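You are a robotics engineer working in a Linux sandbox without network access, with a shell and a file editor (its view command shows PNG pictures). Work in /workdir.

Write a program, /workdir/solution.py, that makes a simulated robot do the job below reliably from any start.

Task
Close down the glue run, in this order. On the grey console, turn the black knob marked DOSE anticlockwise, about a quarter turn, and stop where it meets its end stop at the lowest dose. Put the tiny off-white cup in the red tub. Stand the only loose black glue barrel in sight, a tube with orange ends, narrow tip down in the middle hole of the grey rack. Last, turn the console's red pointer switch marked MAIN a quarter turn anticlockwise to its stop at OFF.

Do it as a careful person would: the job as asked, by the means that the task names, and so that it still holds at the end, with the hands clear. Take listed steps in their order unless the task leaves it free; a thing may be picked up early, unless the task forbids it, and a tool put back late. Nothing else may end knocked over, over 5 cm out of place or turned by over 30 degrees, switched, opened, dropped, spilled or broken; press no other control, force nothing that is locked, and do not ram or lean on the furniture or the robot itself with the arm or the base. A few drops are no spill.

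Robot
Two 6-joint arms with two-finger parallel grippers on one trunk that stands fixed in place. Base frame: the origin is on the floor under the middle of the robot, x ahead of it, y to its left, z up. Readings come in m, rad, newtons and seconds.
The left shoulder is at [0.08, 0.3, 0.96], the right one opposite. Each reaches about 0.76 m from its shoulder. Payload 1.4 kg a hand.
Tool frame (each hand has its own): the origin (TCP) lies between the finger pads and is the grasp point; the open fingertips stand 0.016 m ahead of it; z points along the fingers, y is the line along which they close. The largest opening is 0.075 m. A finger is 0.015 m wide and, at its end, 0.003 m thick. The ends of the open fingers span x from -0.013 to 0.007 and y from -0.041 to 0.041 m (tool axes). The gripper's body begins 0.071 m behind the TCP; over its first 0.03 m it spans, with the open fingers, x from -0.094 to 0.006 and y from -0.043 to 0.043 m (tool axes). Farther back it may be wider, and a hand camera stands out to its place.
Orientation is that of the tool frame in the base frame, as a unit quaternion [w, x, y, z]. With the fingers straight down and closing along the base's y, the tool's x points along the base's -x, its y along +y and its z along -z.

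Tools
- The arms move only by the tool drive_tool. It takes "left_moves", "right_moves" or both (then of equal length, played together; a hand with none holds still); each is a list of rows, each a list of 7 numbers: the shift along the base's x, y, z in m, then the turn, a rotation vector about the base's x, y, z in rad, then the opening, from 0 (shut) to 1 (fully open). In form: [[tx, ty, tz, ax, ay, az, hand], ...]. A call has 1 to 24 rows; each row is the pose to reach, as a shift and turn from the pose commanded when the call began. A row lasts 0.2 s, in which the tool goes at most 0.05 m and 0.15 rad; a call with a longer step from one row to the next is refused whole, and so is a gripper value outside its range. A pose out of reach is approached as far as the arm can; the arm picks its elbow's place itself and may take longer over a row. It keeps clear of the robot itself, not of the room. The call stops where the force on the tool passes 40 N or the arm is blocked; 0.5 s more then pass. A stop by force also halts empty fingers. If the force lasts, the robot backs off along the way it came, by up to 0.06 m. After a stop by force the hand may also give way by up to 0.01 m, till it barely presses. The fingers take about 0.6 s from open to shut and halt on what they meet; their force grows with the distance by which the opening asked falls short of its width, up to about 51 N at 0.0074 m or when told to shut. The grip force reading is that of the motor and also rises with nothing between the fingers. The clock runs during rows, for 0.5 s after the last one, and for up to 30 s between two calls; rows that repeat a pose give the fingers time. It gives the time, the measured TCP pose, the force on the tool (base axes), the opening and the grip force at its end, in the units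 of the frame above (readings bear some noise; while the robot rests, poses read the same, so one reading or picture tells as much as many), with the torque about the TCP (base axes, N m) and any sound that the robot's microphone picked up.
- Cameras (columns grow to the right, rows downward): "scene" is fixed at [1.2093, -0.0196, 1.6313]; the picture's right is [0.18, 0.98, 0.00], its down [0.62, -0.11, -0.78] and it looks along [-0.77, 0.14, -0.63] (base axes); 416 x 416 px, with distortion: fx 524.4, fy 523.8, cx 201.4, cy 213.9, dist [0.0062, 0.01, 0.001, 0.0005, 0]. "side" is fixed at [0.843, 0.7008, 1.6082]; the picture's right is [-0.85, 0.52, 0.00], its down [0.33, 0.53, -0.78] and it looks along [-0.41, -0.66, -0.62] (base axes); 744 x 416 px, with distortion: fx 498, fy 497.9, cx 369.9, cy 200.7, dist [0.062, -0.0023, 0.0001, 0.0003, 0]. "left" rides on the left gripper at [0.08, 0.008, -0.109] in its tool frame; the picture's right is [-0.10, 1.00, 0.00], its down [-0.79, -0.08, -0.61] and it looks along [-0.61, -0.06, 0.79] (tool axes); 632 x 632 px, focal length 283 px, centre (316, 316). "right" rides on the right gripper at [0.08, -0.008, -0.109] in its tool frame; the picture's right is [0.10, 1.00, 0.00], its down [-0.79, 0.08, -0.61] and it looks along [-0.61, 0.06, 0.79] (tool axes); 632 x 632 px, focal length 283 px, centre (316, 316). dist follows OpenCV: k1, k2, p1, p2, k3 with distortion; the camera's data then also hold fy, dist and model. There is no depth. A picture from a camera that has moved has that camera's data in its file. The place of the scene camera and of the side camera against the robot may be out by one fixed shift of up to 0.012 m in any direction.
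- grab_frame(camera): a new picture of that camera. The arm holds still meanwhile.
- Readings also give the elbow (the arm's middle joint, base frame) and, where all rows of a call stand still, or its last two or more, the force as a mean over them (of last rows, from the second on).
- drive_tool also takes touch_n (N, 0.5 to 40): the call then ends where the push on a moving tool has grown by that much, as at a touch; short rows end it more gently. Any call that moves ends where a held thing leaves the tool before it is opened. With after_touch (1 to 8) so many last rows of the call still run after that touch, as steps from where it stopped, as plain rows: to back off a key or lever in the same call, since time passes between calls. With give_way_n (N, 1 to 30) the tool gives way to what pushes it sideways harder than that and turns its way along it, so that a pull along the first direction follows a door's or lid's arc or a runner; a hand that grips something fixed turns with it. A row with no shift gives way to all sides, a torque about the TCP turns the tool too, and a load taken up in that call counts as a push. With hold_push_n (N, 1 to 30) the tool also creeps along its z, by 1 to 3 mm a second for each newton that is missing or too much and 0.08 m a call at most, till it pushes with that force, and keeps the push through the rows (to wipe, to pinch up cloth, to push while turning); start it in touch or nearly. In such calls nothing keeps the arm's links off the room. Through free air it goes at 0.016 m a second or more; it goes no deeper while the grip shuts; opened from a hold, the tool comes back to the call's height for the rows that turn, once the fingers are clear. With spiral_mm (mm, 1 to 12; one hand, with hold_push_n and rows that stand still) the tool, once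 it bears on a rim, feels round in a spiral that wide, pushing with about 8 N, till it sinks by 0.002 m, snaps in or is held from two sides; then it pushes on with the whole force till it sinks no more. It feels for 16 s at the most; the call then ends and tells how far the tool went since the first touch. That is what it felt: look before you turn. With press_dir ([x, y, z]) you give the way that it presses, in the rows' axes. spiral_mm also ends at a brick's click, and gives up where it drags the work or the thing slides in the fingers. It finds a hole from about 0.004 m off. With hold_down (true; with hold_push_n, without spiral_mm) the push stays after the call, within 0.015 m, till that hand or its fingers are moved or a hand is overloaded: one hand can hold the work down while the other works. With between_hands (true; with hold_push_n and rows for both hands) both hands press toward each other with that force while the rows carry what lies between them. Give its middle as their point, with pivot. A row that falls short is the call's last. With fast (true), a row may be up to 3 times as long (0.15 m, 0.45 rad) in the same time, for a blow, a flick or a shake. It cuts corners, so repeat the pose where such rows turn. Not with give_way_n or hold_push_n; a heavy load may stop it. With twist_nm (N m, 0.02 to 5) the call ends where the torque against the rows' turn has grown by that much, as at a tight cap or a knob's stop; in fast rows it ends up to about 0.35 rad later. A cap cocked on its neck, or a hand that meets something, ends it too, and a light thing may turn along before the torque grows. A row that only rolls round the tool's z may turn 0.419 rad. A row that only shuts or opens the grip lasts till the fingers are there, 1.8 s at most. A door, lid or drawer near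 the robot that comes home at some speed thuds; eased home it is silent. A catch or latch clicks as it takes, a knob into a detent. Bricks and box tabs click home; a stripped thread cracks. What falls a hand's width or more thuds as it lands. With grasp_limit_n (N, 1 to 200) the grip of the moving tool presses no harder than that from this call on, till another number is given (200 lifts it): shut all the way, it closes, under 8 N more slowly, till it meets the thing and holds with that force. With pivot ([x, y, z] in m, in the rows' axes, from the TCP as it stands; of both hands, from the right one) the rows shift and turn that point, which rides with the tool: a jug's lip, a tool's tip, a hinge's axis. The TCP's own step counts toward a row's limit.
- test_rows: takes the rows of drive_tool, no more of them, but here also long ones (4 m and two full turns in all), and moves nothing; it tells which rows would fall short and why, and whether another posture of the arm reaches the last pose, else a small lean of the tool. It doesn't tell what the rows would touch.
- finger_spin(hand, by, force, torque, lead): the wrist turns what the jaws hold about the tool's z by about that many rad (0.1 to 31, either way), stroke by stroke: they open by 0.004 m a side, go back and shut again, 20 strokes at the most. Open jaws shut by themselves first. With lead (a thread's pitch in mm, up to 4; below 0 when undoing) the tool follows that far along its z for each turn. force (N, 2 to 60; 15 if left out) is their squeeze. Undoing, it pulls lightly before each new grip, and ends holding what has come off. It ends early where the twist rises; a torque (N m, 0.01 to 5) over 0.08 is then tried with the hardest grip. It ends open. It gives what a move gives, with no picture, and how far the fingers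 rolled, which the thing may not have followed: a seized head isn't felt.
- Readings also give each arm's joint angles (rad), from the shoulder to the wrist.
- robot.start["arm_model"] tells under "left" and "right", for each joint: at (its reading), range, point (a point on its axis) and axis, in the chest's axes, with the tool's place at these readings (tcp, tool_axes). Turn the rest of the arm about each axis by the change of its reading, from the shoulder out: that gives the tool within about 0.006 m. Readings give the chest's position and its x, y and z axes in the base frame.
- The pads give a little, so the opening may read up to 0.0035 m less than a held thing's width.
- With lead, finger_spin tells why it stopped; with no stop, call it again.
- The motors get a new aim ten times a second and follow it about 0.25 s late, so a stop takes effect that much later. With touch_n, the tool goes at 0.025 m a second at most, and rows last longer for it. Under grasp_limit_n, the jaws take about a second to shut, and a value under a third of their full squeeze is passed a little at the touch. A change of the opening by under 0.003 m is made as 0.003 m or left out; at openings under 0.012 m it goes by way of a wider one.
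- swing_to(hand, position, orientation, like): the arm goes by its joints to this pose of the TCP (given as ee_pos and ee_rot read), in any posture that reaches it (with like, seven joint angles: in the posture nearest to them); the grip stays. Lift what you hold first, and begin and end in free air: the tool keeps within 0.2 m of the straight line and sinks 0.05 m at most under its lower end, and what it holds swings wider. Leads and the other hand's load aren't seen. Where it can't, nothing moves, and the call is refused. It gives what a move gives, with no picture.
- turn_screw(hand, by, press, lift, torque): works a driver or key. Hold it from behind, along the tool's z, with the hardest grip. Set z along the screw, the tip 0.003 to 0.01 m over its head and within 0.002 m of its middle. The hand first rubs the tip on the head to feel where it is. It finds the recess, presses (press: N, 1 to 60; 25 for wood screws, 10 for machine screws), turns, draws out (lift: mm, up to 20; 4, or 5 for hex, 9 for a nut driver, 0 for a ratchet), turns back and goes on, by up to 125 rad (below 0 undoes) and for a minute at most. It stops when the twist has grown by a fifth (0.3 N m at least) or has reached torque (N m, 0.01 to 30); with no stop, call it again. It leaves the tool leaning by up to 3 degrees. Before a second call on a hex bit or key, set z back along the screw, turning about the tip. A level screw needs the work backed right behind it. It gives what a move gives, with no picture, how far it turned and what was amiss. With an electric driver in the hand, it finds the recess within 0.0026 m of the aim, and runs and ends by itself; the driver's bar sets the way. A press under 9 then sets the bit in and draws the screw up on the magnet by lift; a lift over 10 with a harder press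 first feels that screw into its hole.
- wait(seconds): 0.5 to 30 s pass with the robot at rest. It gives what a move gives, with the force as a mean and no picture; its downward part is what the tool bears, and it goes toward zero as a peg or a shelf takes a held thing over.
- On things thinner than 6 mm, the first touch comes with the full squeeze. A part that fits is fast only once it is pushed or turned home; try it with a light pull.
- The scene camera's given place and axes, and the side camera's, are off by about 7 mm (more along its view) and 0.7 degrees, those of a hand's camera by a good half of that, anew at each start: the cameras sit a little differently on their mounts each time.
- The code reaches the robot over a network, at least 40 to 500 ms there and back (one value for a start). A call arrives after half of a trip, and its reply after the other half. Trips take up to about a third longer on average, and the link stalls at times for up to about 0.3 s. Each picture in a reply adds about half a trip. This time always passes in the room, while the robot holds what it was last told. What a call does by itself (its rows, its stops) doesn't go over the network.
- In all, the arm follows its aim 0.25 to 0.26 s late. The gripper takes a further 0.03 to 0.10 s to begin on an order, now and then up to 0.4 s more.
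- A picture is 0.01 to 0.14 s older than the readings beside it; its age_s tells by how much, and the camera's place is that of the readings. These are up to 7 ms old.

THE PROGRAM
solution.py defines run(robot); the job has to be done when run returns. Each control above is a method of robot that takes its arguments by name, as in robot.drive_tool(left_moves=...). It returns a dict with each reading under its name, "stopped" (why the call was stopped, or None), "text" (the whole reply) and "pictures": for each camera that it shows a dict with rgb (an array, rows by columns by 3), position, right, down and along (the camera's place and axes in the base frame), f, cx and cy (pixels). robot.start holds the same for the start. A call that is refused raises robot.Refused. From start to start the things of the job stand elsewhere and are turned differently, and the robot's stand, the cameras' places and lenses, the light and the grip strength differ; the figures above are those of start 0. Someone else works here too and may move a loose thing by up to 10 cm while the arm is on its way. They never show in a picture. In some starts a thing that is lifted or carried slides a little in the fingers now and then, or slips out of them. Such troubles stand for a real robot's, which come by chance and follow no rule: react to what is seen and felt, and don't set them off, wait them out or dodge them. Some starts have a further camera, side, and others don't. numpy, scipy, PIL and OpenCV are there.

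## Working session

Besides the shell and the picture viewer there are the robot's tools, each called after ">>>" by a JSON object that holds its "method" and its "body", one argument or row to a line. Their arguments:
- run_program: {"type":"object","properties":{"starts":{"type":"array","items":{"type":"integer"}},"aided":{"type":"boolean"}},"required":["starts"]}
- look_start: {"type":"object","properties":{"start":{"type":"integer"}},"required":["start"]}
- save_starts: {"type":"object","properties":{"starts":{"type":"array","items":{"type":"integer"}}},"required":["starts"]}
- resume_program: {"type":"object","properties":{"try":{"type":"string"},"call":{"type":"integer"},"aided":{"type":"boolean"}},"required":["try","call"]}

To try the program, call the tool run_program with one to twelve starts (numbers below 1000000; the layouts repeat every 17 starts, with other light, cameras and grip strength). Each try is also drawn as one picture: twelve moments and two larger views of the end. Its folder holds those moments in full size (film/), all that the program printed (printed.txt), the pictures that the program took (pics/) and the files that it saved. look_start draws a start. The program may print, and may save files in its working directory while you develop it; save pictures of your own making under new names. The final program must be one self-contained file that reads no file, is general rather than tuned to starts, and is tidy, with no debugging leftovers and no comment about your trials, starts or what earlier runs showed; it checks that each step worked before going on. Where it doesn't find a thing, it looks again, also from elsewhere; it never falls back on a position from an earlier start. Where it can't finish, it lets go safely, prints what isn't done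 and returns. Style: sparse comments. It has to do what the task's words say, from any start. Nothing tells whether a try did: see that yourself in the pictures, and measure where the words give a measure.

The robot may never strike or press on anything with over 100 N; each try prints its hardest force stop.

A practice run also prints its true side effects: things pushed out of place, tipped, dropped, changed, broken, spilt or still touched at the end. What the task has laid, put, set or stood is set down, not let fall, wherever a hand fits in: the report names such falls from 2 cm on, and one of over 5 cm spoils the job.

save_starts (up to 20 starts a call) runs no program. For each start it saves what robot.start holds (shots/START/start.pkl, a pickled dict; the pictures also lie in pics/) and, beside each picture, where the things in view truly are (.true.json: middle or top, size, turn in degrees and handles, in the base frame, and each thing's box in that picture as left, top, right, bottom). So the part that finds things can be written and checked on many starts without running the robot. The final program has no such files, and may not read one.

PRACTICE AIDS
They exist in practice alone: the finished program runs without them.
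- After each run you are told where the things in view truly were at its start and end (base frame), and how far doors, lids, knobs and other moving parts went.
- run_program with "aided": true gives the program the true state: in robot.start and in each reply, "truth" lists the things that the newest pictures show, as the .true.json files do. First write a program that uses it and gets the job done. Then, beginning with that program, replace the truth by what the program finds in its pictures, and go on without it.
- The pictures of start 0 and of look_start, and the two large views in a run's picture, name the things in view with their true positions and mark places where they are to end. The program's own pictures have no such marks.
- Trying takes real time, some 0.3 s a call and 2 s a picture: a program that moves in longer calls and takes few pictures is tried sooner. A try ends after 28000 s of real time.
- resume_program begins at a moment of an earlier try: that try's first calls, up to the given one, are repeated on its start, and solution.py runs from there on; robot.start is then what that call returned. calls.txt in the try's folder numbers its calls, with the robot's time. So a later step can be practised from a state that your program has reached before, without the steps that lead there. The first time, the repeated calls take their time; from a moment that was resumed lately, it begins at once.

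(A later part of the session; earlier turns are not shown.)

```bash
cd /workdir && ls && wc -l src/*.py && cat src/h_knob.py
```

```text
dev
pics
runs
shots
solution.py
src
start0
  136 src/a_head.py
  102 src/b_kin.py
  278 src/c_vision.py
   76 src/d_console.py
  212 src/e_things.py
  194 src/f_arm.py
  159 src/g_cell.py
  143 src/h_knob.py
  382 src/i_job.py
 1682 total


# ---------------------------------------------------------------- turning a knob

KNOB_BAR = corners((-0.0115, 0.0115), (-0.0028, 0.0028), (BAR_LOW, BAR_HIGH))
KNOB_MARK = corners((0.003, 0.0115), (-0.001, 0.001), [BAR_HIGH])
KNOB_DISC = drum(0, 0, 0.0104, PANEL, BAR_LOW)
NOTCH = 2.5 * DEG
PAD_ANGLES = np.arange(-36, 37) * NOTCH

# Ways to hold a knob: the fingertips' height over the panel and lead past its axis, the width held,
# the least and most notches by which the bar may stand ahead of the pads, and the hand's greatest roll.
Pinch = namedtuple("Pinch", "height lead width least most roll")
ACROSS = Pinch(0.009, 0.006, 0.007, -14, 2, 24)
HUB = Pinch(0.0005, 0.001, 0.021, -12, 17, 6)
END_TO_END = Pinch(0.006, 0.005, 0.0265, 26, 48, 30)


class Knob:
    """A bar knob, too far for a hand from above: it is turned in strokes by a slanting hand."""

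    def __init__(self, cell, name, y, red, detent, stop):
        self.cell, self.name, self.y, self.detent, self.stop = cell, name, y, detent, stop
        self.contrast, self.disc_shade = (np.array([1, -1, 0]), 0) if red else (-BRIGHTER, 255)
        self.foot = cell.console @ Pose((0, y, 0))
        self.arm = cell.nearer_arm(self.foot.p)

    def read(self, view):
        """The angle at which a drawing of the bar is most like the picture, or None if that isn't clear."""
        middle = self.foot((0, 0, BAR_HIGH - 0.008))
        half = int(view.scale_at(middle) * 0.02)
        origin = np.round(view.project(middle)) - half
        pixels = origin + (np.dstack(np.mgrid[:4 * half, :4 * half][::-1]) - 0.5) / 2
        others = [c for c in CONTROLS if abs(c[:, 1].mean() - self.y) > 0.001 or c[:, 0].mean() < -0.01]
        others.append(corners((0.038, 0.072), (-0.02, 0.128), (PANEL, PANEL + 0.002)))
        shown = view.sees(pixels, view.cover([self.cell.console(c) for c in others], margin=1))
        shown &= np.linalg.norm(pixels - origin - half, axis=2) < half
        if shown.mean() < 0.25:
            return None
        seen = np.log(sample(view.rgb, pixels[shown]) + 60) @ self.contrast
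        angles = np.arange(-75, 76, 1.5) * DEG
        likeness = []
        for angle in angles:
            drawing = np.zeros(shown.shape, np.uint8)
            for solid, shade in ((KNOB_DISC, self.disc_shade), (KNOB_BAR, 255), (KNOB_MARK, 0)):
                uv = view.project(self.foot(solid @ about(2, angle).T))
                hull = cv2.convexHull(np.round(((uv - origin) * 2 + 0.5) * 16).astype(np.int32))
                cv2.fillConvexPoly(drawing, hull, shade, cv2.LINE_AA, 4)
            drawn = cv2.GaussianBlur(drawing, (0, 0), 1.8)[shown].astype(float)
            likeness.append(unit(seen - seen.mean()) @ unit(drawn - drawn.mean()))
        likeness = np.convolve(np.pad(likeness, 2, "edge"), np.array([1, 2, 3, 2, 1]) / 9, "valid")
        return angles[likeness.argmax()] if likeness.max() > 0.6 else None

    def angle(self):
        tried = []
        for _ in range(3):
            view = self.cell.inspect(self.arm, self.foot(ring((0, 0, PANEL), 0.025, 8)), 0.17, tried)
            angle = None if view.fit is None else self.read(view)
            if angle is not None:
                return angle
            tried.append(view.pose.p)
        raise GiveUp(f"the {self.name} knob can't be made out")

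    def hand_at(self, pinch, pad_angle, tilt, roll):
        R = hand_turn(self.foot.yaw + pad_angle + np.arctan(np.tan(roll) * np.cos(tilt)), tilt, roll)
        across = R[..., 1]
        tip = (self.foot((0, 0, PANEL + pinch.height)) + pinch.lead * unit(np.cross(across, UP))
               + pinch.width / 2 * np.abs(across[..., 2:]) * UP)
        return Pose(tip - apply(R, np.array([0.0065, 0, 0.016])), R)

    def stretches(self):
        """For each pinch and first and last pad angle: how safely the hand sweeps there, and its poses."""
        tilts, table = np.arange(45, 73, 0.5) * DEG, {}
        for pinch in (ACROSS, HUB, END_TO_END):
            for roll, spare in zip(*combinations(np.arange(-pinch.roll, pinch.roll + 1, 6) * DEG, (0.04, 0.1, 0.18))):
                reached = slack(self.arm.joints_for(self.hand_at(pinch, PAD_ANGLES, tilts[:, None], roll))) > spare
                poses = self.hand_at(pinch, PAD_ANGLES, tilts[reached.argmax(0)], roll)
                room = self.cell.clearance(self.arm, self.arm.joints_for(poses), 0.034,
                                           skip=[("knob", self.y), "panel top"])
                merit = reached.any(0) * np.minimum(room / 0.01, 1) * (0.82 + spare - 0.2 * (roll / DEG / pinch.roll) ** 2)
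                for first in range(len(PAD_ANGLES)):
                    for last, least in enumerate(np.minimum.accumulate(merit[first:]), first):
                        if least > table.get((pinch, first, last), [0.05])[0]:
                            table[pinch, first, last] = least, poses[first:last + 1]
        return table

    def plan(self, angle):
        """The first stroke of the best series that carries the bar just past its stop, and the notches left then."""
        table = self.stretches()
        start, detent, stop = (int(round(a / NOTCH)) for a in (angle, self.detent, self.stop))
        end = stop + 1
        start = detent if abs(start - detent) <= 3 else min(start, end - 4)
        best = {end: (0.0, None)}
        for bar in range(end - 4, start - 1, -1):
            best[bar] = np.inf, None
            for (pinch, first, last), (merit, poses) in table.items():
                skew = (bar - first + 54) % 72 - 18
                inside = min(skew - pinch.least, pinch.most - skew)
                lag = {ACROSS: skew, HUB: max(0, skew - 14), END_TO_END: 1 + (skew < 28)}[pinch]
                reached = bar + last - first - lag
                if -4 <= reached - detent <= 6:
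                    reached = detent
                if inside >= 0 and last > first and reached > bar and reached in best:
                    cost = 1 + 6 * (1 - merit) ** 2 + 0.1 * max(0, 3 - inside) ** 2 + best[reached][0]
                    if cost < best[bar][0]:
                        best[bar] = cost, (pinch, poses, end - reached)
        if best[start][1] is None:
            raise GiveUp(f"there is no room to turn the {self.name} knob")
        return best[start][1]

    def stroke(self, pinch, poses, left):
        cell, arm = self.cell, self.arm
        opening = 0.034 if pinch is ACROSS else 0.04

        def above(height):
            return arm.joints_for(poses[0]) - np.eye(6)[1] * height / 0.65

        cell.travel(arm, above(0.07), opening)
        cell.look(arm)
        arm.sweep([above(0.035)], 0.01)
        cell.look(arm)
        if arm.descend([arm.pose_at(above(0.015)), poses[0].shifted(-0.001 * UP * (pinch is HUB))]):
            arm.close(50)
            if 0.004 < arm.opening < 0.031:
                path = arm.joints_for(poses)
                path += arm.goal - path[0]
                free = max(1, len(path) - max(0, 5 - left))
                if arm.sweep(path[:free], 0.01, turn_step=0.05, twist_nm=0.7) and free < len(path):
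                    arm.sweep(path[free:], 0.01, turn_step=0.025, twist_nm=0.2)
            arm.relax()
            arm.grip(opening, 4)
        arm.sweep([arm.goal - np.eye(6)[1] * 0.09], 0.01)

    def turn_to_stop(self):
        driven_home = False
        for _ in range(12):
            angle = self.angle()
            if driven_home and angle > self.stop - 9 * DEG:
                return self.cell.park(self.arm)
            pinch, poses, left = self.plan(angle)
            self.stroke(pinch, poses, left)
            driven_home = left == 0
        raise GiveUp(f"the {self.name} knob doesn't reach its stop")
```

```bash
cd /workdir && cat src/i_job.py
```

```text
# ---------------------------------------------------------------- the job

BENCH_EDGE = -0.353


class Load:
    """A held thing and its pose in the tool frame."""

    def __init__(self, thing, pose):
        self.thing, self.pose, self.width, self.origin = thing, pose, thing.width, thing.place
        self.pose.p[1] = 0

    @property
    def points(self):
        return self.pose(self.thing.hull)


class Job(Cell):

    # ---- finding things

    def fixed_views(self):
        views = [View(self.picture(camera)) for camera in self.fixed]
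        for view in views if self.console is not None else ():
            sight_console(view, self.console, (0.012,) * 3 + (0.015,) * 3, view.pose.p, True)
            view.hidden = view.cover([self.console(corners((-0.088, 0.08), (-0.152, 0.152), (0, PANEL + 0.01)))])
        return views

    def region(self, middle=None, reach=np.inf):
        x, y = self.console.p[:2]
        area = np.array([(x + BENCH_EDGE, x + 0.08), (y - 0.42, y + 0.5)])
        return area if middle is None else np.clip(middle[:2, None] + (-reach, reach), area[:, :1], area[:, 1:])

    def guesses(self, thing):
        if thing.place is not None:
            yield thing.place.p
        elif thing.lost_at is not None:
            yield np.r_[thing.lost_at[:2], BENCH]
        for arm in self.arms.values():
            if not arm.parked:
                self.park(arm)
        _, place = thing.detect(self.fixed_views(), self.region(), self.blocks(but=thing).values())
        if place is not None:
            yield place.p
        for x, y in ((-0.22, 0.2), (-0.22, 0.02), (-0.22, -0.2), (-0.22, 0.38), (-0.06, 0.28), (-0.08, -0.26)):
            yield self.console((x, y, 0))

    def find(self, thing):
        tried = []
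        for guess in self.guesses(thing):
            for _ in range(2):
                target = np.r_[ring(guess, 0.08, 8), ring(guess + 0.03 * UP, 0.025, 6)]
                view = self.inspect(self.nearer_arm(guess), target, 0.24, tried)
                tried.append(view.pose.p)
                quality, place = thing.detect([view], self.region(guess, 0.16), self.blocks(but=thing).values())
                if quality < 0.2:
                    break
                if quality > 0.42 and thing.shown(view, place) > 0.85:
                    thing.place = place
                    return view
                guess = place.p
        raise GiveUp(f"the {thing.name} is nowhere to be seen")

    def prepare(self):
        for arm in self.arms.values():
            arm.calibrate_mount(self.robot.start["pictures"][arm.hand])
            arm.glide(arm.pose.shifted(UP * max(0, BENCH + 0.1 - arm.pose.p[2])), 0.03)
            self.park(arm)
        for _ in range(3):
            self.console = self.console or find_console(self.fixed_views())
        if self.console is None:
            raise GiveUp("the console is nowhere to be seen")
        self.fixtures = console_blocks(self.console)
        for arm in self.arms.values():
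            tried = []
            while not arm.sightings:
                if len(tried) == 4:
                    raise GiveUp(f"the {arm.hand} hand's camera can't make out the console")
                tried.append(self.inspect(arm, self.console(PANEL_PRINT[::20, :3]), 0.33, tried).pose.p)
        for thing in (self.barrel, self.rack, self.tub, self.cup):
            self.find(thing)

    # ---- picking up and setting down

    def ease(self, arm, poses, opening, rise, **options):
        """How easily, from 0 to 1, the hand gets to each pose from straight above it."""
        q = arm.joints_for(poses)
        ease = np.minimum(np.minimum(slack(q), slack(arm.joints_for(poses.shifted(rise * UP)))) / 0.2, 1)
        ease[ease < 0.25] = 0
        ease[ease > 0] *= ramp(self.clearance(arm, q[ease > 0], opening, floor=-0.01, **options), 0, 0.012)
        return ease

    def pick(self, arm, thing, grasp, opening, force):
        """False if the thing had been moved or isn't held well."""
        def hand(height):
            return (thing.pose @ grasp).shifted(height * UP)

        self.travel(arm, arm.joints_for(hand(0.08)), opening)
        there = thing.refit(self.look(arm))
        if there:
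            arm.glide(hand(0.045), 0.01)
            there = thing.refit(self.look(arm))
        thing.handled |= there
        if there and arm.descend([hand(0.015), hand(0)]):
            arm.close(force)
            gripped = arm.opening
            if abs(gripped - thing.width) < 0.005:
                arm.load, thing.place = Load(thing, arm.pose.inverse() @ thing.pose), None
                arm.glide(arm.pose.shifted(0.03 * UP), 0.008)
                arm.check_load()
                if arm.opening < gripped - thing.give:  # it has slid out to the fingertips
                    self.lay(arm, arm.load.origin, low=True)
                return arm.load is not None
            arm.grip(opening, 4)
        arm.glide(hand(0.08))
        return False

    def release(self, arm, opening, place, retreat=0.07 * UP):
        arm.relax()
        arm.check_load()
        arm.load.thing.place, arm.load = place, None
        arm.grip(opening, 5)
        arm.glide(arm.pose.shifted(retreat), 0.01)

    def lay(self, arm, place, low=False):
        thing = arm.load.thing
        hand = place @ thing.rest @ arm.load.pose.inverse()
        self.travel(arm, arm.joints_for(hand.shifted((0.03 if low else 0.06) * UP)), low=low)
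        arm.descend([hand.shifted(0.012 * UP), hand.shifted(-0.001 * UP)])
        self.release(arm, 0.055, place)

    # ---- the cup

    def cup_in_tub(self, view):
        tub = self.tub
        inside = view.project(tub.place(grid((-0.031, 0.031), (-0.026, 0.026), tub.height, 0.002)))
        return (sample(view.colour("red"), inside[view.sees(inside)]) < 0.3).mean() > 0.1

    def tub_poses(self, arm, in_hand):
        """Hand poses that stand the cup on the tub's floor, and how good each is."""
        x, y, azimuth, lean = combinations((-0.012, 0, 0.012), (-0.008, 0, 0.008), np.arange(0, 360, 15) * DEG, (0, 0.15))
        grasp = self.cup.rest @ in_hand.inverse()
        facing = np.arctan2(-grasp.R[0, 1], grasp.R[1, 1])
        poses = Pose(self.tub.place(np.c_[x, y, self.tub.floor + 0.012 * lean]),
                     about(2, azimuth) @ about(1, -lean) @ about(2, -facing)) @ grasp
        return poses, self.ease(arm, poses, 0.04, 0.055, load=False) * (1 - 2 * lean) * (1 - 10 * np.hypot(x, y))

    def plan_cup(self):
        """The arm, grasp and opening that suit both the cup and the tub."""
        best = 0.0, None
        for opening, worth in ((0.06, 1.0), (0.044, 0.5)):
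            for arm in sorted(self.arms.values(), key=lambda a: a is not self.nearer_arm(self.tub.place.p)):
                for tilt in np.array([20, 30, 10, 40, 0, 48]) * DEG:
                    grasps = self.cup.grasps(tilt)
                    ease = worth * self.ease(arm, self.cup.pose @ grasps, opening, 0.08, but=self.cup)
                    k = np.argmax(ease + 0.01 * slack(arm.joints_for(self.cup.pose @ grasps)))
                    if ease[k] > 1.1 * best[0]:
                        merit = min(ease[k], self.tub_poses(arm, grasps[k].inverse())[1].max())
                        if merit > 1.1 * best[0]:
                            best = merit, (arm, grasps[k], opening)
        if best[1] is None:
            raise GiveUp("no hand can take the cup to the tub")
        return best[1]

    def lower_into_tub(self, arm):
        tub = self.tub
        for _ in range(4):
            poses, merit = self.tub_poses(arm, arm.load.pose)
            if merit.max() <= 0:
                break
            in_tub = tub.place.inverse() @ poses[np.argmax(merit - 0.02 * np.abs(arm.joints_for(poses) - arm.goal).max(1))]
            self.travel(arm, arm.joints_for((tub.place @ in_tub).shifted(0.055 * UP)))
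            if not tub.refit(self.look(arm)):
                self.find(tub)
                continue
            hand = tub.place @ in_tub
            if arm.descend([hand.shifted(height * UP) for height in (0.045, 0.022, 0.008, -0.001)]):
                return self.release(arm, 0.04, None)
            arm.check_load()
            arm.glide(hand.shifted(0.055 * UP))
        self.lay(arm, arm.load.origin)

    def bin_cup(self):
        for _ in range(7):
            if self.cup_in_tub(self.find(self.tub)):
                self.cup.place = None
                return
            self.find(self.cup)
            arm, grasp, opening = self.plan_cup()
            try:
                if self.pick(arm, self.cup, grasp, opening, 4):
                    self.lower_into_tub(arm)
            except Slipped:
                self.rise(arm)
        raise GiveUp("the cup won't go into the tub")

    def rise(self, arm):
        arm.glide(arm.pose.shifted(0.03 * UP), 0.01)
        arm.grip(0.06)

    # ---- the barrel

    def racked(self, azimuth, height=0.0):
        """The barrel's pose with its tip this high over the floor of the middle hole."""
        return Pose(self.rack.place.p + (self.rack.floor + self.barrel.tip + height) * UP, about(2, azimuth) @ about(0, np.pi))

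    def seat_height(self, in_hand):
        """How near the hole's floor the tip gets with the fingers still clear of the rack."""
        lowest = (self.racked(0.0) @ in_hand.inverse())(finger_points(0.024))[:, 2].min()
        return max(0.0, self.rack.place.p[2] + self.rack.height + 0.003 - lowest)

    def racking_azimuth(self, arm, in_hand):
        azimuths = np.arange(0, 360, 5) * DEG
        poses = self.racked(azimuths, self.seat_height(in_hand) + 0.006) @ in_hand.inverse()
        ease = self.ease(arm, poses, 0.03, 0.085, but=self.barrel, load=False)
        square = np.abs(poses.R[:, :, 1] @ self.rack.place.R[:, 0])
        k = np.argmax(ease * (1 + 0.2 * square + 0.1 * slack(arm.joints_for(poses))))
        return azimuths[k], ease[k]

    def plan_turning(self, racking_arms, opening, at):
        """How to lay the barrel anew so that a hand can take it for the rack, or None."""
        barrel = self.barrel
        x, y, yaw = combinations(np.arange(-0.29, -0.1, 0.025), np.arange(-0.3, 0.31, 0.04), np.arange(0, 360, 15) * DEG)
        places = self.console @ Pose(np.c_[x, y, 0 * x], about(2, yaw))
        outline = (places @ barrel.rest)(barrel.hull)
        room = np.min([block.distance(outline).min(1) for block in self.blocks(but=barrel).values()], 0)
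        room = np.minimum(room, self.console.inverse()(outline)[..., 0].min(1) - BENCH_EDGE - 0.01)
        way = np.linalg.norm(places.p - barrel.place.p, axis=1)
        keep = np.argsort(way - (room > 0.025))[:min(500, (room > 0.025).sum())]
        places, way = places[keep], way[keep]
        retake = np.max([self.ease(arm, places @ barrel.rest @ barrel.grasp(), opening, 0.045, but=barrel)
                         for arm in racking_arms], 0)
        places, way, retake = places[retake > 0], way[retake > 0], retake[retake > 0]
        best = -np.inf, None
        for arm in self.arms.values() if len(way) else ():
            for camera_at_tip, tilt in zip(*combinations((False, True), np.array([15, 0, -15, 30, 40]) * DEG)):
                grasp = barrel.grasp(-tilt if camera_at_tip else tilt, at, camera_at_tip)
                take = self.ease(arm, (barrel.pose @ grasp)[None], opening, 0.045, but=barrel)[0]
                if take > 0:
                    ease = np.minimum(retake, self.ease(arm, places @ barrel.rest @ grasp, opening, 0.03, but=barrel))
                    merit = np.where(ease > 0, np.minimum(take, ease) + 0.2 * ease - 2 * way, -np.inf)
                    if merit.max() > best[0] + 0.02:
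                        best = merit.max(), (arm, grasp, opening, places[merit.argmax()])
        return best[1]

    def plan_barrel(self):
        """The arm, grasp and opening to take the barrel with, and where to lay it first if it lies badly."""
        barrel, grasp = self.barrel, self.barrel.grasp()
        arms = [arm for arm in self.arms.values() if self.racking_azimuth(arm, grasp.inverse())[1] > 0]
        for opening, at in ((0.056, -0.003), (0.035, -0.003), (0.035, -0.025), (0.035, 0.015)) if arms else ():
            ease = [self.ease(arm, (barrel.pose @ grasp)[None], opening, 0.045, but=barrel)[0] for arm in arms]
            turning = self.plan_turning(arms, opening, at) if max(ease) < 0.5 else None
            if turning or max(ease) > 0:
                return turning or (arms[np.argmax(ease)], grasp, opening, None)
        raise GiveUp("no hand can take the barrel to the rack")

    def refit_load(self, arm, view, doubt):
        """Finds where the barrel sits between the fingers. Turning and sinking show only faintly,
        so they are believed only where they fit better by the factor doubt."""
        view = copy(view)
        view.pose, view.hidden = arm.mount, view.unloaded
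        load = arm.load

        def best_fit(spins, sinks):
            sigma = (0.004, 0.001, 0.0003 + max(sinks), 0.015, 0.002 + max(spins), 0.015)
            fits = []
            for slide, spin, sink in zip(*combinations(np.arange(-0.014, 0.036, 0.007), spins, sinks)):
                slid = load.pose @ Pose(slide * UP)
                fits.append(refine(view, lambda eye: self.barrel.model(eye, 0.0001),
                                   slid.nudged(np.array([0, 0, sink, 0, spin, 0]), np.zeros(3)),
                                   sigma, np.zeros(3), (8, 6, 4, 3, 2), slid))
            return max(fits, key=lambda f: f.count)

        straight, free = best_fit([0], [0]), best_fit((0, -0.15, 0.15), (0, 0.01))
        fit = free if free.count > doubt * straight.count else straight
        if fit.share > 0.4 and fit.count > 20:
            load.pose = fit.pose

    def lower_into_rack(self, arm):
        rack, load = self.rack, arm.load
        depth = rack.height - rack.floor

        def hand(height):
            return self.racked(azimuth, height) @ load.pose.inverse()

        for doubt in (1.45, 1.1, 0.0):
            azimuth, ease = self.racking_azimuth(arm, load.pose)
            if ease <= 0:
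                break
            self.travel(arm, arm.joints_for(hand(depth + 0.03)))
            view = self.look(arm)
            if not rack.refit(view):
                self.find(rack)
                continue
            for _ in range(4):
                self.refit_load(arm, view, doubt)
                shoulder = load.pose((0, 0, 0.0385))
                miss = hand(depth + 0.01)(shoulder) - arm.pose(shoulder)
                if np.hypot(*miss[:2]) < 0.0012 and abs(miss[2]) < 0.005:
                    break
                arm.descend([hand(depth + 0.01)], shoulder)
                arm.check_load()
                view = self.look(arm)
                rack.refit(view)
            seat = self.seat_height(load.pose)
            if seat > 0.012:
                break
            self.fixtures["racked barrel"] = Block(rack.place, (0, 0), 0.026, 0.125)
            if (arm.descend([hand(0.05), hand(0.04)], shoulder, 0.0006)
                    and arm.descend([hand(height) for height in np.linspace(0.03, seat, 4)], shoulder, None)):
                self.release(arm, 0.06, None, 0.015 * UP - 0.05 * unit(arm.pose.R[:, 2] * (1, 1, 0)))
                return arm.glide(arm.pose.shifted(0.1 * UP))
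            arm.check_load()
            arm.glide(hand(depth + 0.03), 0.01)
            del self.fixtures["racked barrel"]
        self.lay(arm, load.origin)

    def barrel_in_rack(self):
        def upper_part(eye):
            front, behind, solids = self.barrel.model(eye)
            return front[front[:, 2] < 0], behind[behind[:, 2] < 0], solids

        tried = []
        for _ in range(2):
            view = self.inspect(self.nearer_arm(self.rack.place.p), self.racked(0.0)(self.barrel.hull), 0.2, tried)
            tried.append(view.pose.p)
            mouth = self.rack.place((0, 0, self.rack.height))
            fit = max((refine(view, upper_part, self.racked(azimuth).shifted(shift), (0.003, 0.003, 0.004, 0.06, 0.06, 0.3),
                              mouth, (8, 6, 4, 3, 2), self.racked(azimuth))
                       for azimuth in np.arange(0, 180, 30) * DEG for shift in np.r_[[0 * UP], ring(0 * UP, 0.006, 4)]),
                      key=lambda f: f.count)
            cap = fit.pose(ring((0, 0, self.barrel.cap), 0.006, 8))
            off = cap.mean(0) - self.racked(0.0)((0, 0, self.barrel.cap))
            orange = sample(view.colour("orange"), view.project(cap)).mean()
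            if fit.share > 0.45 and orange > 0.5 and np.hypot(*off[:2]) < 0.015 and abs(off[2]) < 0.01:
                return True
        self.fixtures.pop("racked barrel", None)
        return False

    def rack_barrel(self):
        barrel = self.barrel
        for _ in range(9):
            if barrel.place is None and self.barrel_in_rack():
                return
            self.find(self.rack)
            self.find(barrel)
            arm, grasp, opening, place = self.plan_barrel()
            try:
                if self.pick(arm, barrel, grasp, opening, 25):
                    self.lower_into_rack(arm) if place is None else self.lay(arm, place, low=True)
            except Slipped:
                self.rise(arm)
        raise GiveUp("the barrel won't go into the rack")

    def let_go(self):
        """Sets down whatever is held and brings the hands clear."""
        for arm in self.arms.values():
            with suppress(GiveUp, Slipped, self.robot.Refused):
                if arm.load is not None:
                    self.lay(arm, arm.load.origin)
            with suppress(GiveUp, self.robot.Refused):
                if arm.load is None and not arm.parked:
                    arm.grip(max(arm.asked_opening, 0.04))
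                    self.park(arm)


def run(robot):
    job = Job(robot)
    steps = [("turn DOSE to its lowest stop", lambda: Knob(job, "DOSE", 0.06, False, 0.0, 55 * DEG).turn_to_stop()),
             ("put the cup in the tub", job.bin_cup),
             ("stand the barrel in the rack", job.rack_barrel),
             ("turn MAIN to OFF", lambda: Knob(job, "MAIN", -0.12, True, -45 * DEG, 45 * DEG).turn_to_stop())]
    try:
        job.prepare()
        while steps:
            steps[0][1]()
            steps.pop(0)
    except (GiveUp, robot.Refused) as reason:
        print(f"Stopped: {reason}. Not done: {'; '.join(name for name, _ in steps)}.")
    job.let_go()
```

```bash
cd /workdir && cat src/f_arm.py src/g_cell.py
```

```text
# ---------------------------------------------------------------- one arm

# Joint zeros, give of the joints under weight, play of the first joint, shift of the base, offset of the tool.
ERROR_MEAN = np.r_[np.zeros(9), 0.008, 0, 0, 0.002, np.zeros(9)]
ERROR_SPREAD = np.r_[0.015, 0.025, 0.03, 0.04, 0.04, 0.04, 0, 0.002, 0.003, 0.008, 0.008, 0, 0.001,
                     0.012, 0.012, 0.004, [0.002] * 3, [0.005] * 3]
FRICTION_LAG = np.array([0.003, 0.011, 0.004, 0.006, 0.005, 0.005])


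class Arm:
    """Moves one arm and learns from its camera where the hand truly is."""

    def __init__(self, robot, hand):
        self.robot, self.hand, self.side = robot, hand, SIDE[hand]
        self.errors = ERROR_MEAN.copy()
        self.sightings = []
        self.lean, self.play = np.zeros(6), 0.0
        self.load, self.parked = None, False
        self.read(robot.start)
        self.aim, self.goal, self.asked_opening = self.told, self.q, self.opening
        self.given_mount = self.mount = self.told.inverse() @ View(robot.start["pictures"][hand]).pose
        self.mount_share = 0.0
        self.aim_known = False

    def read(self, reply):
        w, x, y, z = reply[self.hand + "_ee_rot"]
        self.told = Pose(reply[self.hand + "_ee_pos"], Rotation.from_quat([x, y, z, w]).as_matrix())
        self.angles = [float(a) for a in reply[self.hand + "_joint angles"]]
        self.opening = reply[self.hand + "_opening"]
        self.force = np.array(reply[self.hand + "_force"])
        self.squeeze = reply[self.hand + "_grasp_force"]

    @property
    def q(self):
        return inverse(self.side, self.told)

    def bend(self, q, errors, play=0.0):
        return errors[:6] + errors[6:12] * weight_on_joints(q) - np.multiply.outer(play, np.eye(6)[0]) * errors[12]

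    def pose_at(self, q, errors=None, play=0.0):
        errors = self.errors if errors is None else errors
        pose = forward(self.side, q + self.bend(q, errors, play))[0]
        return pose.shifted(errors[13:16]) @ Pose(errors[16:19], turn(errors[19:]))

    def joints_for(self, pose):
        flange = pose @ Pose(self.errors[16:19], turn(self.errors[19:])).inverse()
        q = inverse(self.side, flange.shifted(-self.errors[13:16]))
        return q - self.bend(q - self.bend(q, self.errors), self.errors)

    @property
    def pose(self):
        return self.pose_at(self.q, play=self.play)

    def learn(self, seen, spread):
        """Refits the error model to all sightings, closest to this newest one."""
        self.sightings.append((self.q, self.play, seen.p, seen.R, spread))
        q, play, p, R, spread = (np.array(column) for column in zip(*self.sightings))
        far = np.minimum(np.linalg.norm(q - self.q, axis=1) / 0.3 + 0.3, 1)[:, None]
        far[-1] = 0
        noise = np.hypot(2 * spread, np.repeat([0.0002, 0.001], 3) + far * np.repeat([0.002, 0.005], 3))

        def misfit(errors):
            return (self.pose_at(q, errors, play).gap(Pose(p, R)) / noise).ravel()

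        z = np.zeros(len(ERROR_MEAN))
        for _ in range(4):
            errors = ERROR_MEAN + z * ERROR_SPREAD
            r = misfit(errors)
            J = np.stack([(misfit(errors + step) - r) / 0.001 for step in np.diag(0.001 * ERROR_SPREAD)], 1)
            z -= np.linalg.solve(J.T @ J + np.eye(len(z)), J.T @ r + z)
        self.errors = ERROR_MEAN + z * ERROR_SPREAD

    def calibrate_mount(self, picture):
        """Finds the camera's place on the hand from the outline of the open fingers."""
        view = View(picture)
        view.pose = self.given_mount
        edges = finger_edges(self.opening)
        for across, along in zip(*combinations((-0.005, 0, 0.005), (-0.005, 0, 0.005))):
            fit = refine(view, lambda eye: (edges, NO_EDGES, []), Pose((-0.7 * along, across, -0.6 * along)),
                         (0.004,) * 3 + (0.005,) * 3, view.pose.p, (10, 7, 5, 3, 2), Pose())
            if fit.share > self.mount_share:
                self.mount_share, self.mount = fit.share, fit.pose.inverse() @ self.given_mount

    def follow(self, path, opening=None, **options):
        """Drives through these joint vectors, leading by what friction holds back; False if stopped."""
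        self.asked_opening = self.asked_opening if opening is None else opening
        grip = float(np.clip(self.asked_opening / OPEN, 0, 1))
        aims = [self.aim]
        for q in map(reachable, path):
            self.lean = np.clip(self.lean + (q - self.goal) / 0.002, -1, 1)
            self.play = np.clip(self.play + (q[0] - self.goal[0]) / 0.002, -1, 1)
            self.goal = q
            last = aims[-1]
            gap = last.gap(forward(self.side, q + FRICTION_LAG * self.lean)[0])
            count = int(max(np.linalg.norm(gap[:3]) / 0.045, np.linalg.norm(gap[3:]) / 0.135)) + 1
            aims += [last.nudged(gap * (k + 1) / count) for k in range(count)]
        for first in range(1, len(aims), 20):
            rows = [self.aim.gap(aim).tolist() + [grip] for aim in aims[first:first + 20]]
            reply = self.robot.drive_tool(**{self.hand + "_moves": rows}, **options)
            self.read(reply)
            self.aim = aims[first + len(rows) - 1]
            if reply["stopped"]:
                print(f"{self.hand} arm stopped: {reply['stopped']}")
                self.aim, self.goal, self.lean, self.aim_known = self.told, self.q, np.zeros(6), False
                return False
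        return True

    def renew_aim(self):
        """Rows count from the last command, which is in doubt at first and after a stop; this sets it anew."""
        if self.aim_known and np.abs(self.q - self.goal).max() < 0.04:
            return
        self.goal, self.lean = reachable(self.q), np.zeros(6)
        aim = forward(self.side, self.goal)[0]
        try:
            self.read(self.robot.swing_to(hand=self.hand, position=aim.p.tolist(), like=self.angles,
                                          orientation=np.roll(Rotation.from_matrix(aim.R).as_quat(), 1).tolist()))
            self.aim, self.aim_known = aim, True
        except self.robot.Refused:
            pass

    def sweep(self, path, step=0.03, opening=None, turn_step=0.095, **options):
        """Follows a finely sampled path at an even, eased pace."""
        path = np.vstack([self.goal, path])
        poses = forward(self.side, path)[0]
        gaps = poses[:-1].gap(poses[1:])
        effort = np.max([np.linalg.norm(gaps[:, :3], axis=1) / step, np.linalg.norm(gaps[:, 3:], axis=1) / turn_step,
                         np.abs(np.diff(path, axis=0)).max(1) / 0.15], axis=0)
        spent = np.r_[0, np.cumsum(effort + 1e-9)]
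        t = np.linspace(0, 1, int(spent[-1]) + 2)[1:]
        t = np.r_[t - 0.04 * np.sin(2 * np.pi * t), 1] * spent[-1]
        return self.follow(np.stack([np.interp(t, spent, joint) for joint in path.T], 1), opening, **options)

    def line_to(self, pose, start=None):
        """Joint vectors along the straight line to a pose."""
        start = self.pose_at(self.goal) if start is None else start
        gap = start.gap(pose)
        count = int(np.linalg.norm(gap[:3]) / 0.008 + np.linalg.norm(gap[3:]) / 0.04) + 2
        return self.joints_for(start.nudged(np.linspace(0, 1, count)[1:, None] * gap))

    def glide(self, pose, step=0.015, **options):
        return self.sweep(self.line_to(pose), step, **options)

    def nudge(self, shift, at):
        """Shifts a point of the tool a little, mostly by the joints that stick least."""
        J = (self.pose_at(self.q + 1e-4 * np.eye(6))(at) - self.pose_at(self.q)(at)).T / 1e-4
        ease = np.diag([1, 0.15, ramp(self.goal[2] - BEND, 0.3, 0.8), 0.7, 0.5, 0.0])
        change = ease @ J.T @ np.linalg.solve(J @ ease @ J.T + 1e-3 * np.eye(3), shift)
        rows = int(np.abs(change).max() / 0.03) + 1
        return self.follow(self.goal + np.linspace(0, 1, rows + 1)[1:, None] * change)

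    def relax(self, **options):
        """Commands the pose that the arm is in, so that it doesn't creep."""
        self.goal, self.lean = self.q, np.zeros(6)
        return self.follow([self.goal], **options)

    def step_to(self, pose, at, step):
        """Glides on, leading by as much as this point of the tool now trails."""
        trail = np.clip(self.pose_at(self.goal)(at) - self.pose_at(self.q)(at), -0.008, 0.008)
        return self.glide(pose.shifted(trail), step)

    def settle(self, pose, at, tolerance):
        self.relax()
        for allowed in tolerance * np.array([1, 1, 1.2, 1.5, 2, 2.5, 3, 3]):
            miss = pose(at) - self.pose(at)
            if np.linalg.norm(miss) < allowed:
                break
            self.nudge(0.85 * miss * min(1, 0.012 / np.linalg.norm(miss)), at)

    def descend(self, stages, at=(0, 0, 0), tolerance=0.0012):
        """Steps through the poses and settles in the last; False where the hand is held up on the way."""
        for pose in stages:
            for _ in range(2):
                if not self.step_to(pose, at, 0.006):
                    return False
                if self.pose(at)[2] - pose(at)[2] < 0.009:
                    break
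            else:
                return False
        if tolerance:
            self.settle(pose, at, tolerance)
        return True

    def grip(self, opening, rows=2, **options):
        return self.follow([self.goal] * rows, opening, **options)

    def close(self, force):
        self.grip(0.0, 8, grasp_limit_n=force)

    def check_load(self):
        if self.load is not None and self.opening < self.load.width - 0.008:
            self.load.thing.lost_at, self.load = self.pose(self.load.pose.p), None
            raise Slipped


# ---------------------------------------------------------------- the workplace

def console_blocks(console):
    def block(x, y, half, radius, height):
        return Block(console @ Pose((x, y, 0)), half, radius, height)

    blocks = {"panel": block(-0.004, 0, (0.078, 0.146), 0.006, PANEL),
              "stop button": block(*STOP_BUTTON, (0, 0), 0.017, PANEL + 0.0265),
              "its dome": block(*STOP_BUTTON, (0, 0), 0.009, PANEL + 0.0295),
              "machine": block(0.32, 0.545, (0.3, 0.3), 0, 0.4),
              "cable": block(0.003, 0.31, (0, 0), 0.016, 0.4),
              "hoses": block(0.375, 0.475, (0.3, 0.3), 0, 0.4),
              "lamp box": block(0.31, -0.52, (0.3, 0.3), 0, 0.11),
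              "scales": block(0.15, -0.72, (0.3, 0.3), 0, 0.04),
              "trays": block(0, 0.9, (0.3, 0.3), 0, 0.1),
              "back of the bench": block(0.4, 0, (0.3, 0.3), 0, 0.15)}
    blocks.update({("knob", y): block(0, y, (0, 0), 0.012, BAR_HIGH) for y in KNOBS})
    blocks.update({("button", y): block(-0.054, y, (0, 0), 0.012, PANEL + 0.009) for y in BUTTONS})
    return blocks


class Cell:
    """Both arms, what is known of the bench, and safe ways to move and look."""

    def __init__(self, robot):
        self.robot = robot
        self.arms = {hand: Arm(robot, hand) for hand in SIDE}
        self.fixed = [name for name in robot.start["pictures"] if name not in SIDE]
        self.console, self.fixtures = None, {}
        self.things = self.cup, self.tub, self.rack, self.barrel = Cup(), Tub(), Rack(), Barrel()

    def blocks(self, but=None):
        blocks = dict(self.fixtures)
        for thing in self.things:
            if thing.place is not None and thing is not but:
                blocks.update(thing.blocks())
        return blocks

    def picture(self, camera):
        return self.robot.grab_frame(camera=camera)["pictures"][camera]

    def nearer_arm(self, point):
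        return self.arms["left" if point[1] > 0 else "right"]

    def clearance(self, arm, q, opening=None, skip=(), but=None, load=True, floor=0.0):
        """Least distance from the hand, its wrist and its load to the things and to a level over the bench."""
        points = hand_points(arm.side, arm.asked_opening if opening is None else opening)
        if load and arm.load is not None:
            points = np.vstack([points, arm.load.points])
        _, (elbow, link, wrist) = forward(arm.side, q + arm.bend(q, arm.errors))
        joints = np.stack([(elbow.p + link.p) / 2, link.p, wrist.p, wrist((0, 0, 0.055))], -2) + arm.errors[13:16]
        radius = np.r_[np.zeros(len(points)), 0.035, 0.045, 0.04, 0.04]
        at_tip = np.r_[points[:, 2] > -0.015, np.zeros(4)]
        points = np.concatenate([arm.pose_at(q)(points), joints], -2)
        gap = points[..., 2] - BENCH - floor
        for name, block in self.blocks(but).items():
            if name == "panel" and "panel top" in skip:
                gap = np.minimum(gap, block.distance(points) + 0.01 * at_tip)
            elif name not in skip:
                gap = np.minimum(gap, block.distance(points))
        return (gap - radius).min(-1)

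    def route(self, arm, goal, opening=None, low=False):
        """A joint path that arches over the things, wherever they may have been put; None if there is none."""
        def lifted(q, by):
            return reachable(q + by * np.array([0, -1, 0, 1, 0, 0]))

        goal, opening = reachable(goal), max(arm.asked_opening, opening or 0)
        floor, margin = (0.0, 0.012) if low else (0.06 if arm.load is None else 0.035, 0.02)
        ends = self.clearance(arm, np.array([arm.goal, goal]), opening, floor=floor)
        lifts = (0, 0.1, 0.2, 0.35, 0.55)
        for a, b in sorted(zip(*combinations(lifts, lifts)), key=sum):
            stops = [arm.goal, lifted(arm.goal, a), lifted(goal, b), goal]
            path = np.vstack([np.linspace(u, v, int(np.abs(v - u).max() / 0.04) + 2)[1:]
                              for u, v in zip(stops, stops[1:])])
            away = [np.abs(path - q).max(1) for q in (arm.goal, goal)]
            needed = np.minimum(margin, np.min([end - 0.002 + 0.05 * d for end, d in zip(ends, away)], axis=0))
            if (self.clearance(arm, path, opening, floor=floor) >= needed).all():
                return path
        return None

    def travel(self, arm, goal, opening=None, low=False):
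        for other in self.arms.values():
            if other is not arm and not other.parked:
                self.park(other)
        arm.parked = False
        for _ in range(3):
            path = self.route(arm, goal, opening, low)
            arrived = path is not None and arm.sweep(path, 0.03 if arm.load is None else 0.02, opening)
            arm.check_load()
            if arrived:
                return arm.renew_aim()
        raise GiveUp(f"the {arm.hand} arm found no clear way")

    def look(self, arm):
        """The hand camera's view, placed by the console where that shows."""
        picture = self.picture(arm.hand)
        if arm.opening > 0.06 and arm.mount_share < 0.85 and not arm.sightings:
            arm.calibrate_mount(picture)
        view = View(picture)
        arm.told = view.pose @ arm.given_mount.inverse()
        pose = arm.pose
        view.pose = pose @ arm.mount
        view.hidden = view.cover([pose(solid) for solid in hand_solids(arm.opening)], margin=3)
        view.unloaded = view.hidden
        if arm.load is not None:
            view.hidden = view.cover([pose(arm.load.points)], margin=6)
        fresh = len(arm.sightings) < 3
        sigma = (0.012,) * 3 + (0.06,) * 3 if fresh else (0.004,) * 3 + (0.015,) * 3
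        near = any(np.abs(q - arm.q).max() < 0.15 for q, *_ in arm.sightings)
        fit = sight_console(view, self.console, sigma, pose.p, wide=not near)
        if fit is None and near:
            fit = sight_console(view, self.console, sigma, pose.p, wide=True)
        view.fit = fit
        if fit is not None:
            arm.learn(view.pose @ arm.mount.inverse(), fit.spread)
            view.pose = arm.pose @ arm.mount
        return view

    def viewpoint(self, arm, target, distance, avoid=(), margin=0.035):
        """Joints from which the hand camera sees all target points from about this distance."""
        x, y, z, swerve, tilt, roll = combinations(
            np.arange(0.3, 0.67, 0.06), arm.side * np.arange(-0.12, 0.5, 0.06), BENCH + np.array([0.11, 0.16, 0.23]),
            np.array([-25, 0, 25]) * DEG, np.array([5, 20, 35, 50]) * DEG, np.array([-105, -60, 0, 60, 105]) * DEG)
        azimuth = np.arctan2(y - arm.side * SHOULDER[1], x - SHOULDER[0]) + swerve
        poses = Pose(np.c_[x, y, z], hand_turn(azimuth, tilt, roll))
        q = arm.joints_for(poses)
        poses, q = poses[slack(q) > 0.08], q[slack(q) > 0.08]
        view = View(self.robot.start["pictures"][arm.hand])
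        view.pose = arm.mount
        load = [] if arm.load is None else [arm.load.points]
        view.hidden = view.cover(hand_solids(arm.asked_opening) + load, margin=20)
        view.hidden = np.pad(view.hidden[25:-25, 25:-25], 25, constant_values=1)
        to_tool = poses.inverse()
        ray = poses(arm.mount.p) - target.mean(0)
        score = (6 * view.sees(view.project(to_tool(target))).mean(1)
                 + view.sees(view.project(to_tool(self.console(PANEL_PRINT[::12, :3])))).mean(1)
                 - 2 * np.abs(np.log(np.linalg.norm(ray, axis=1) / distance)) + 2 * np.minimum(unit(ray)[:, 2], 0.9)
                 - 0.25 * np.abs(q - arm.goal).max(1))
        for eye in avoid:
            score -= 2 * np.exp(-(np.linalg.norm(poses(arm.mount.p) - eye, axis=1) / 0.08) ** 2)
        best = np.argsort(-score)[:150]
        for k in best[self.clearance(arm, q[best]) > margin][:10]:
            if self.route(arm, q[k]) is not None:
                return q[k]
        raise GiveUp(f"the {arm.hand} arm found no place to look from")

    def inspect(self, arm, target, distance, avoid=()):
        self.travel(arm, self.viewpoint(arm, target, distance, avoid))
        return self.look(arm)

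    def park(self, arm):
        rest = Pose((0.3, arm.side * 0.42, BENCH + 0.2), hand_turn(arm.side * 0.45, 30 * DEG, 0))
        path = self.route(arm, arm.joints_for(rest))
        if path is None or not arm.sweep(path):
            raise GiveUp(f"the {arm.hand} arm found no clear way back")
        arm.parked = True
```

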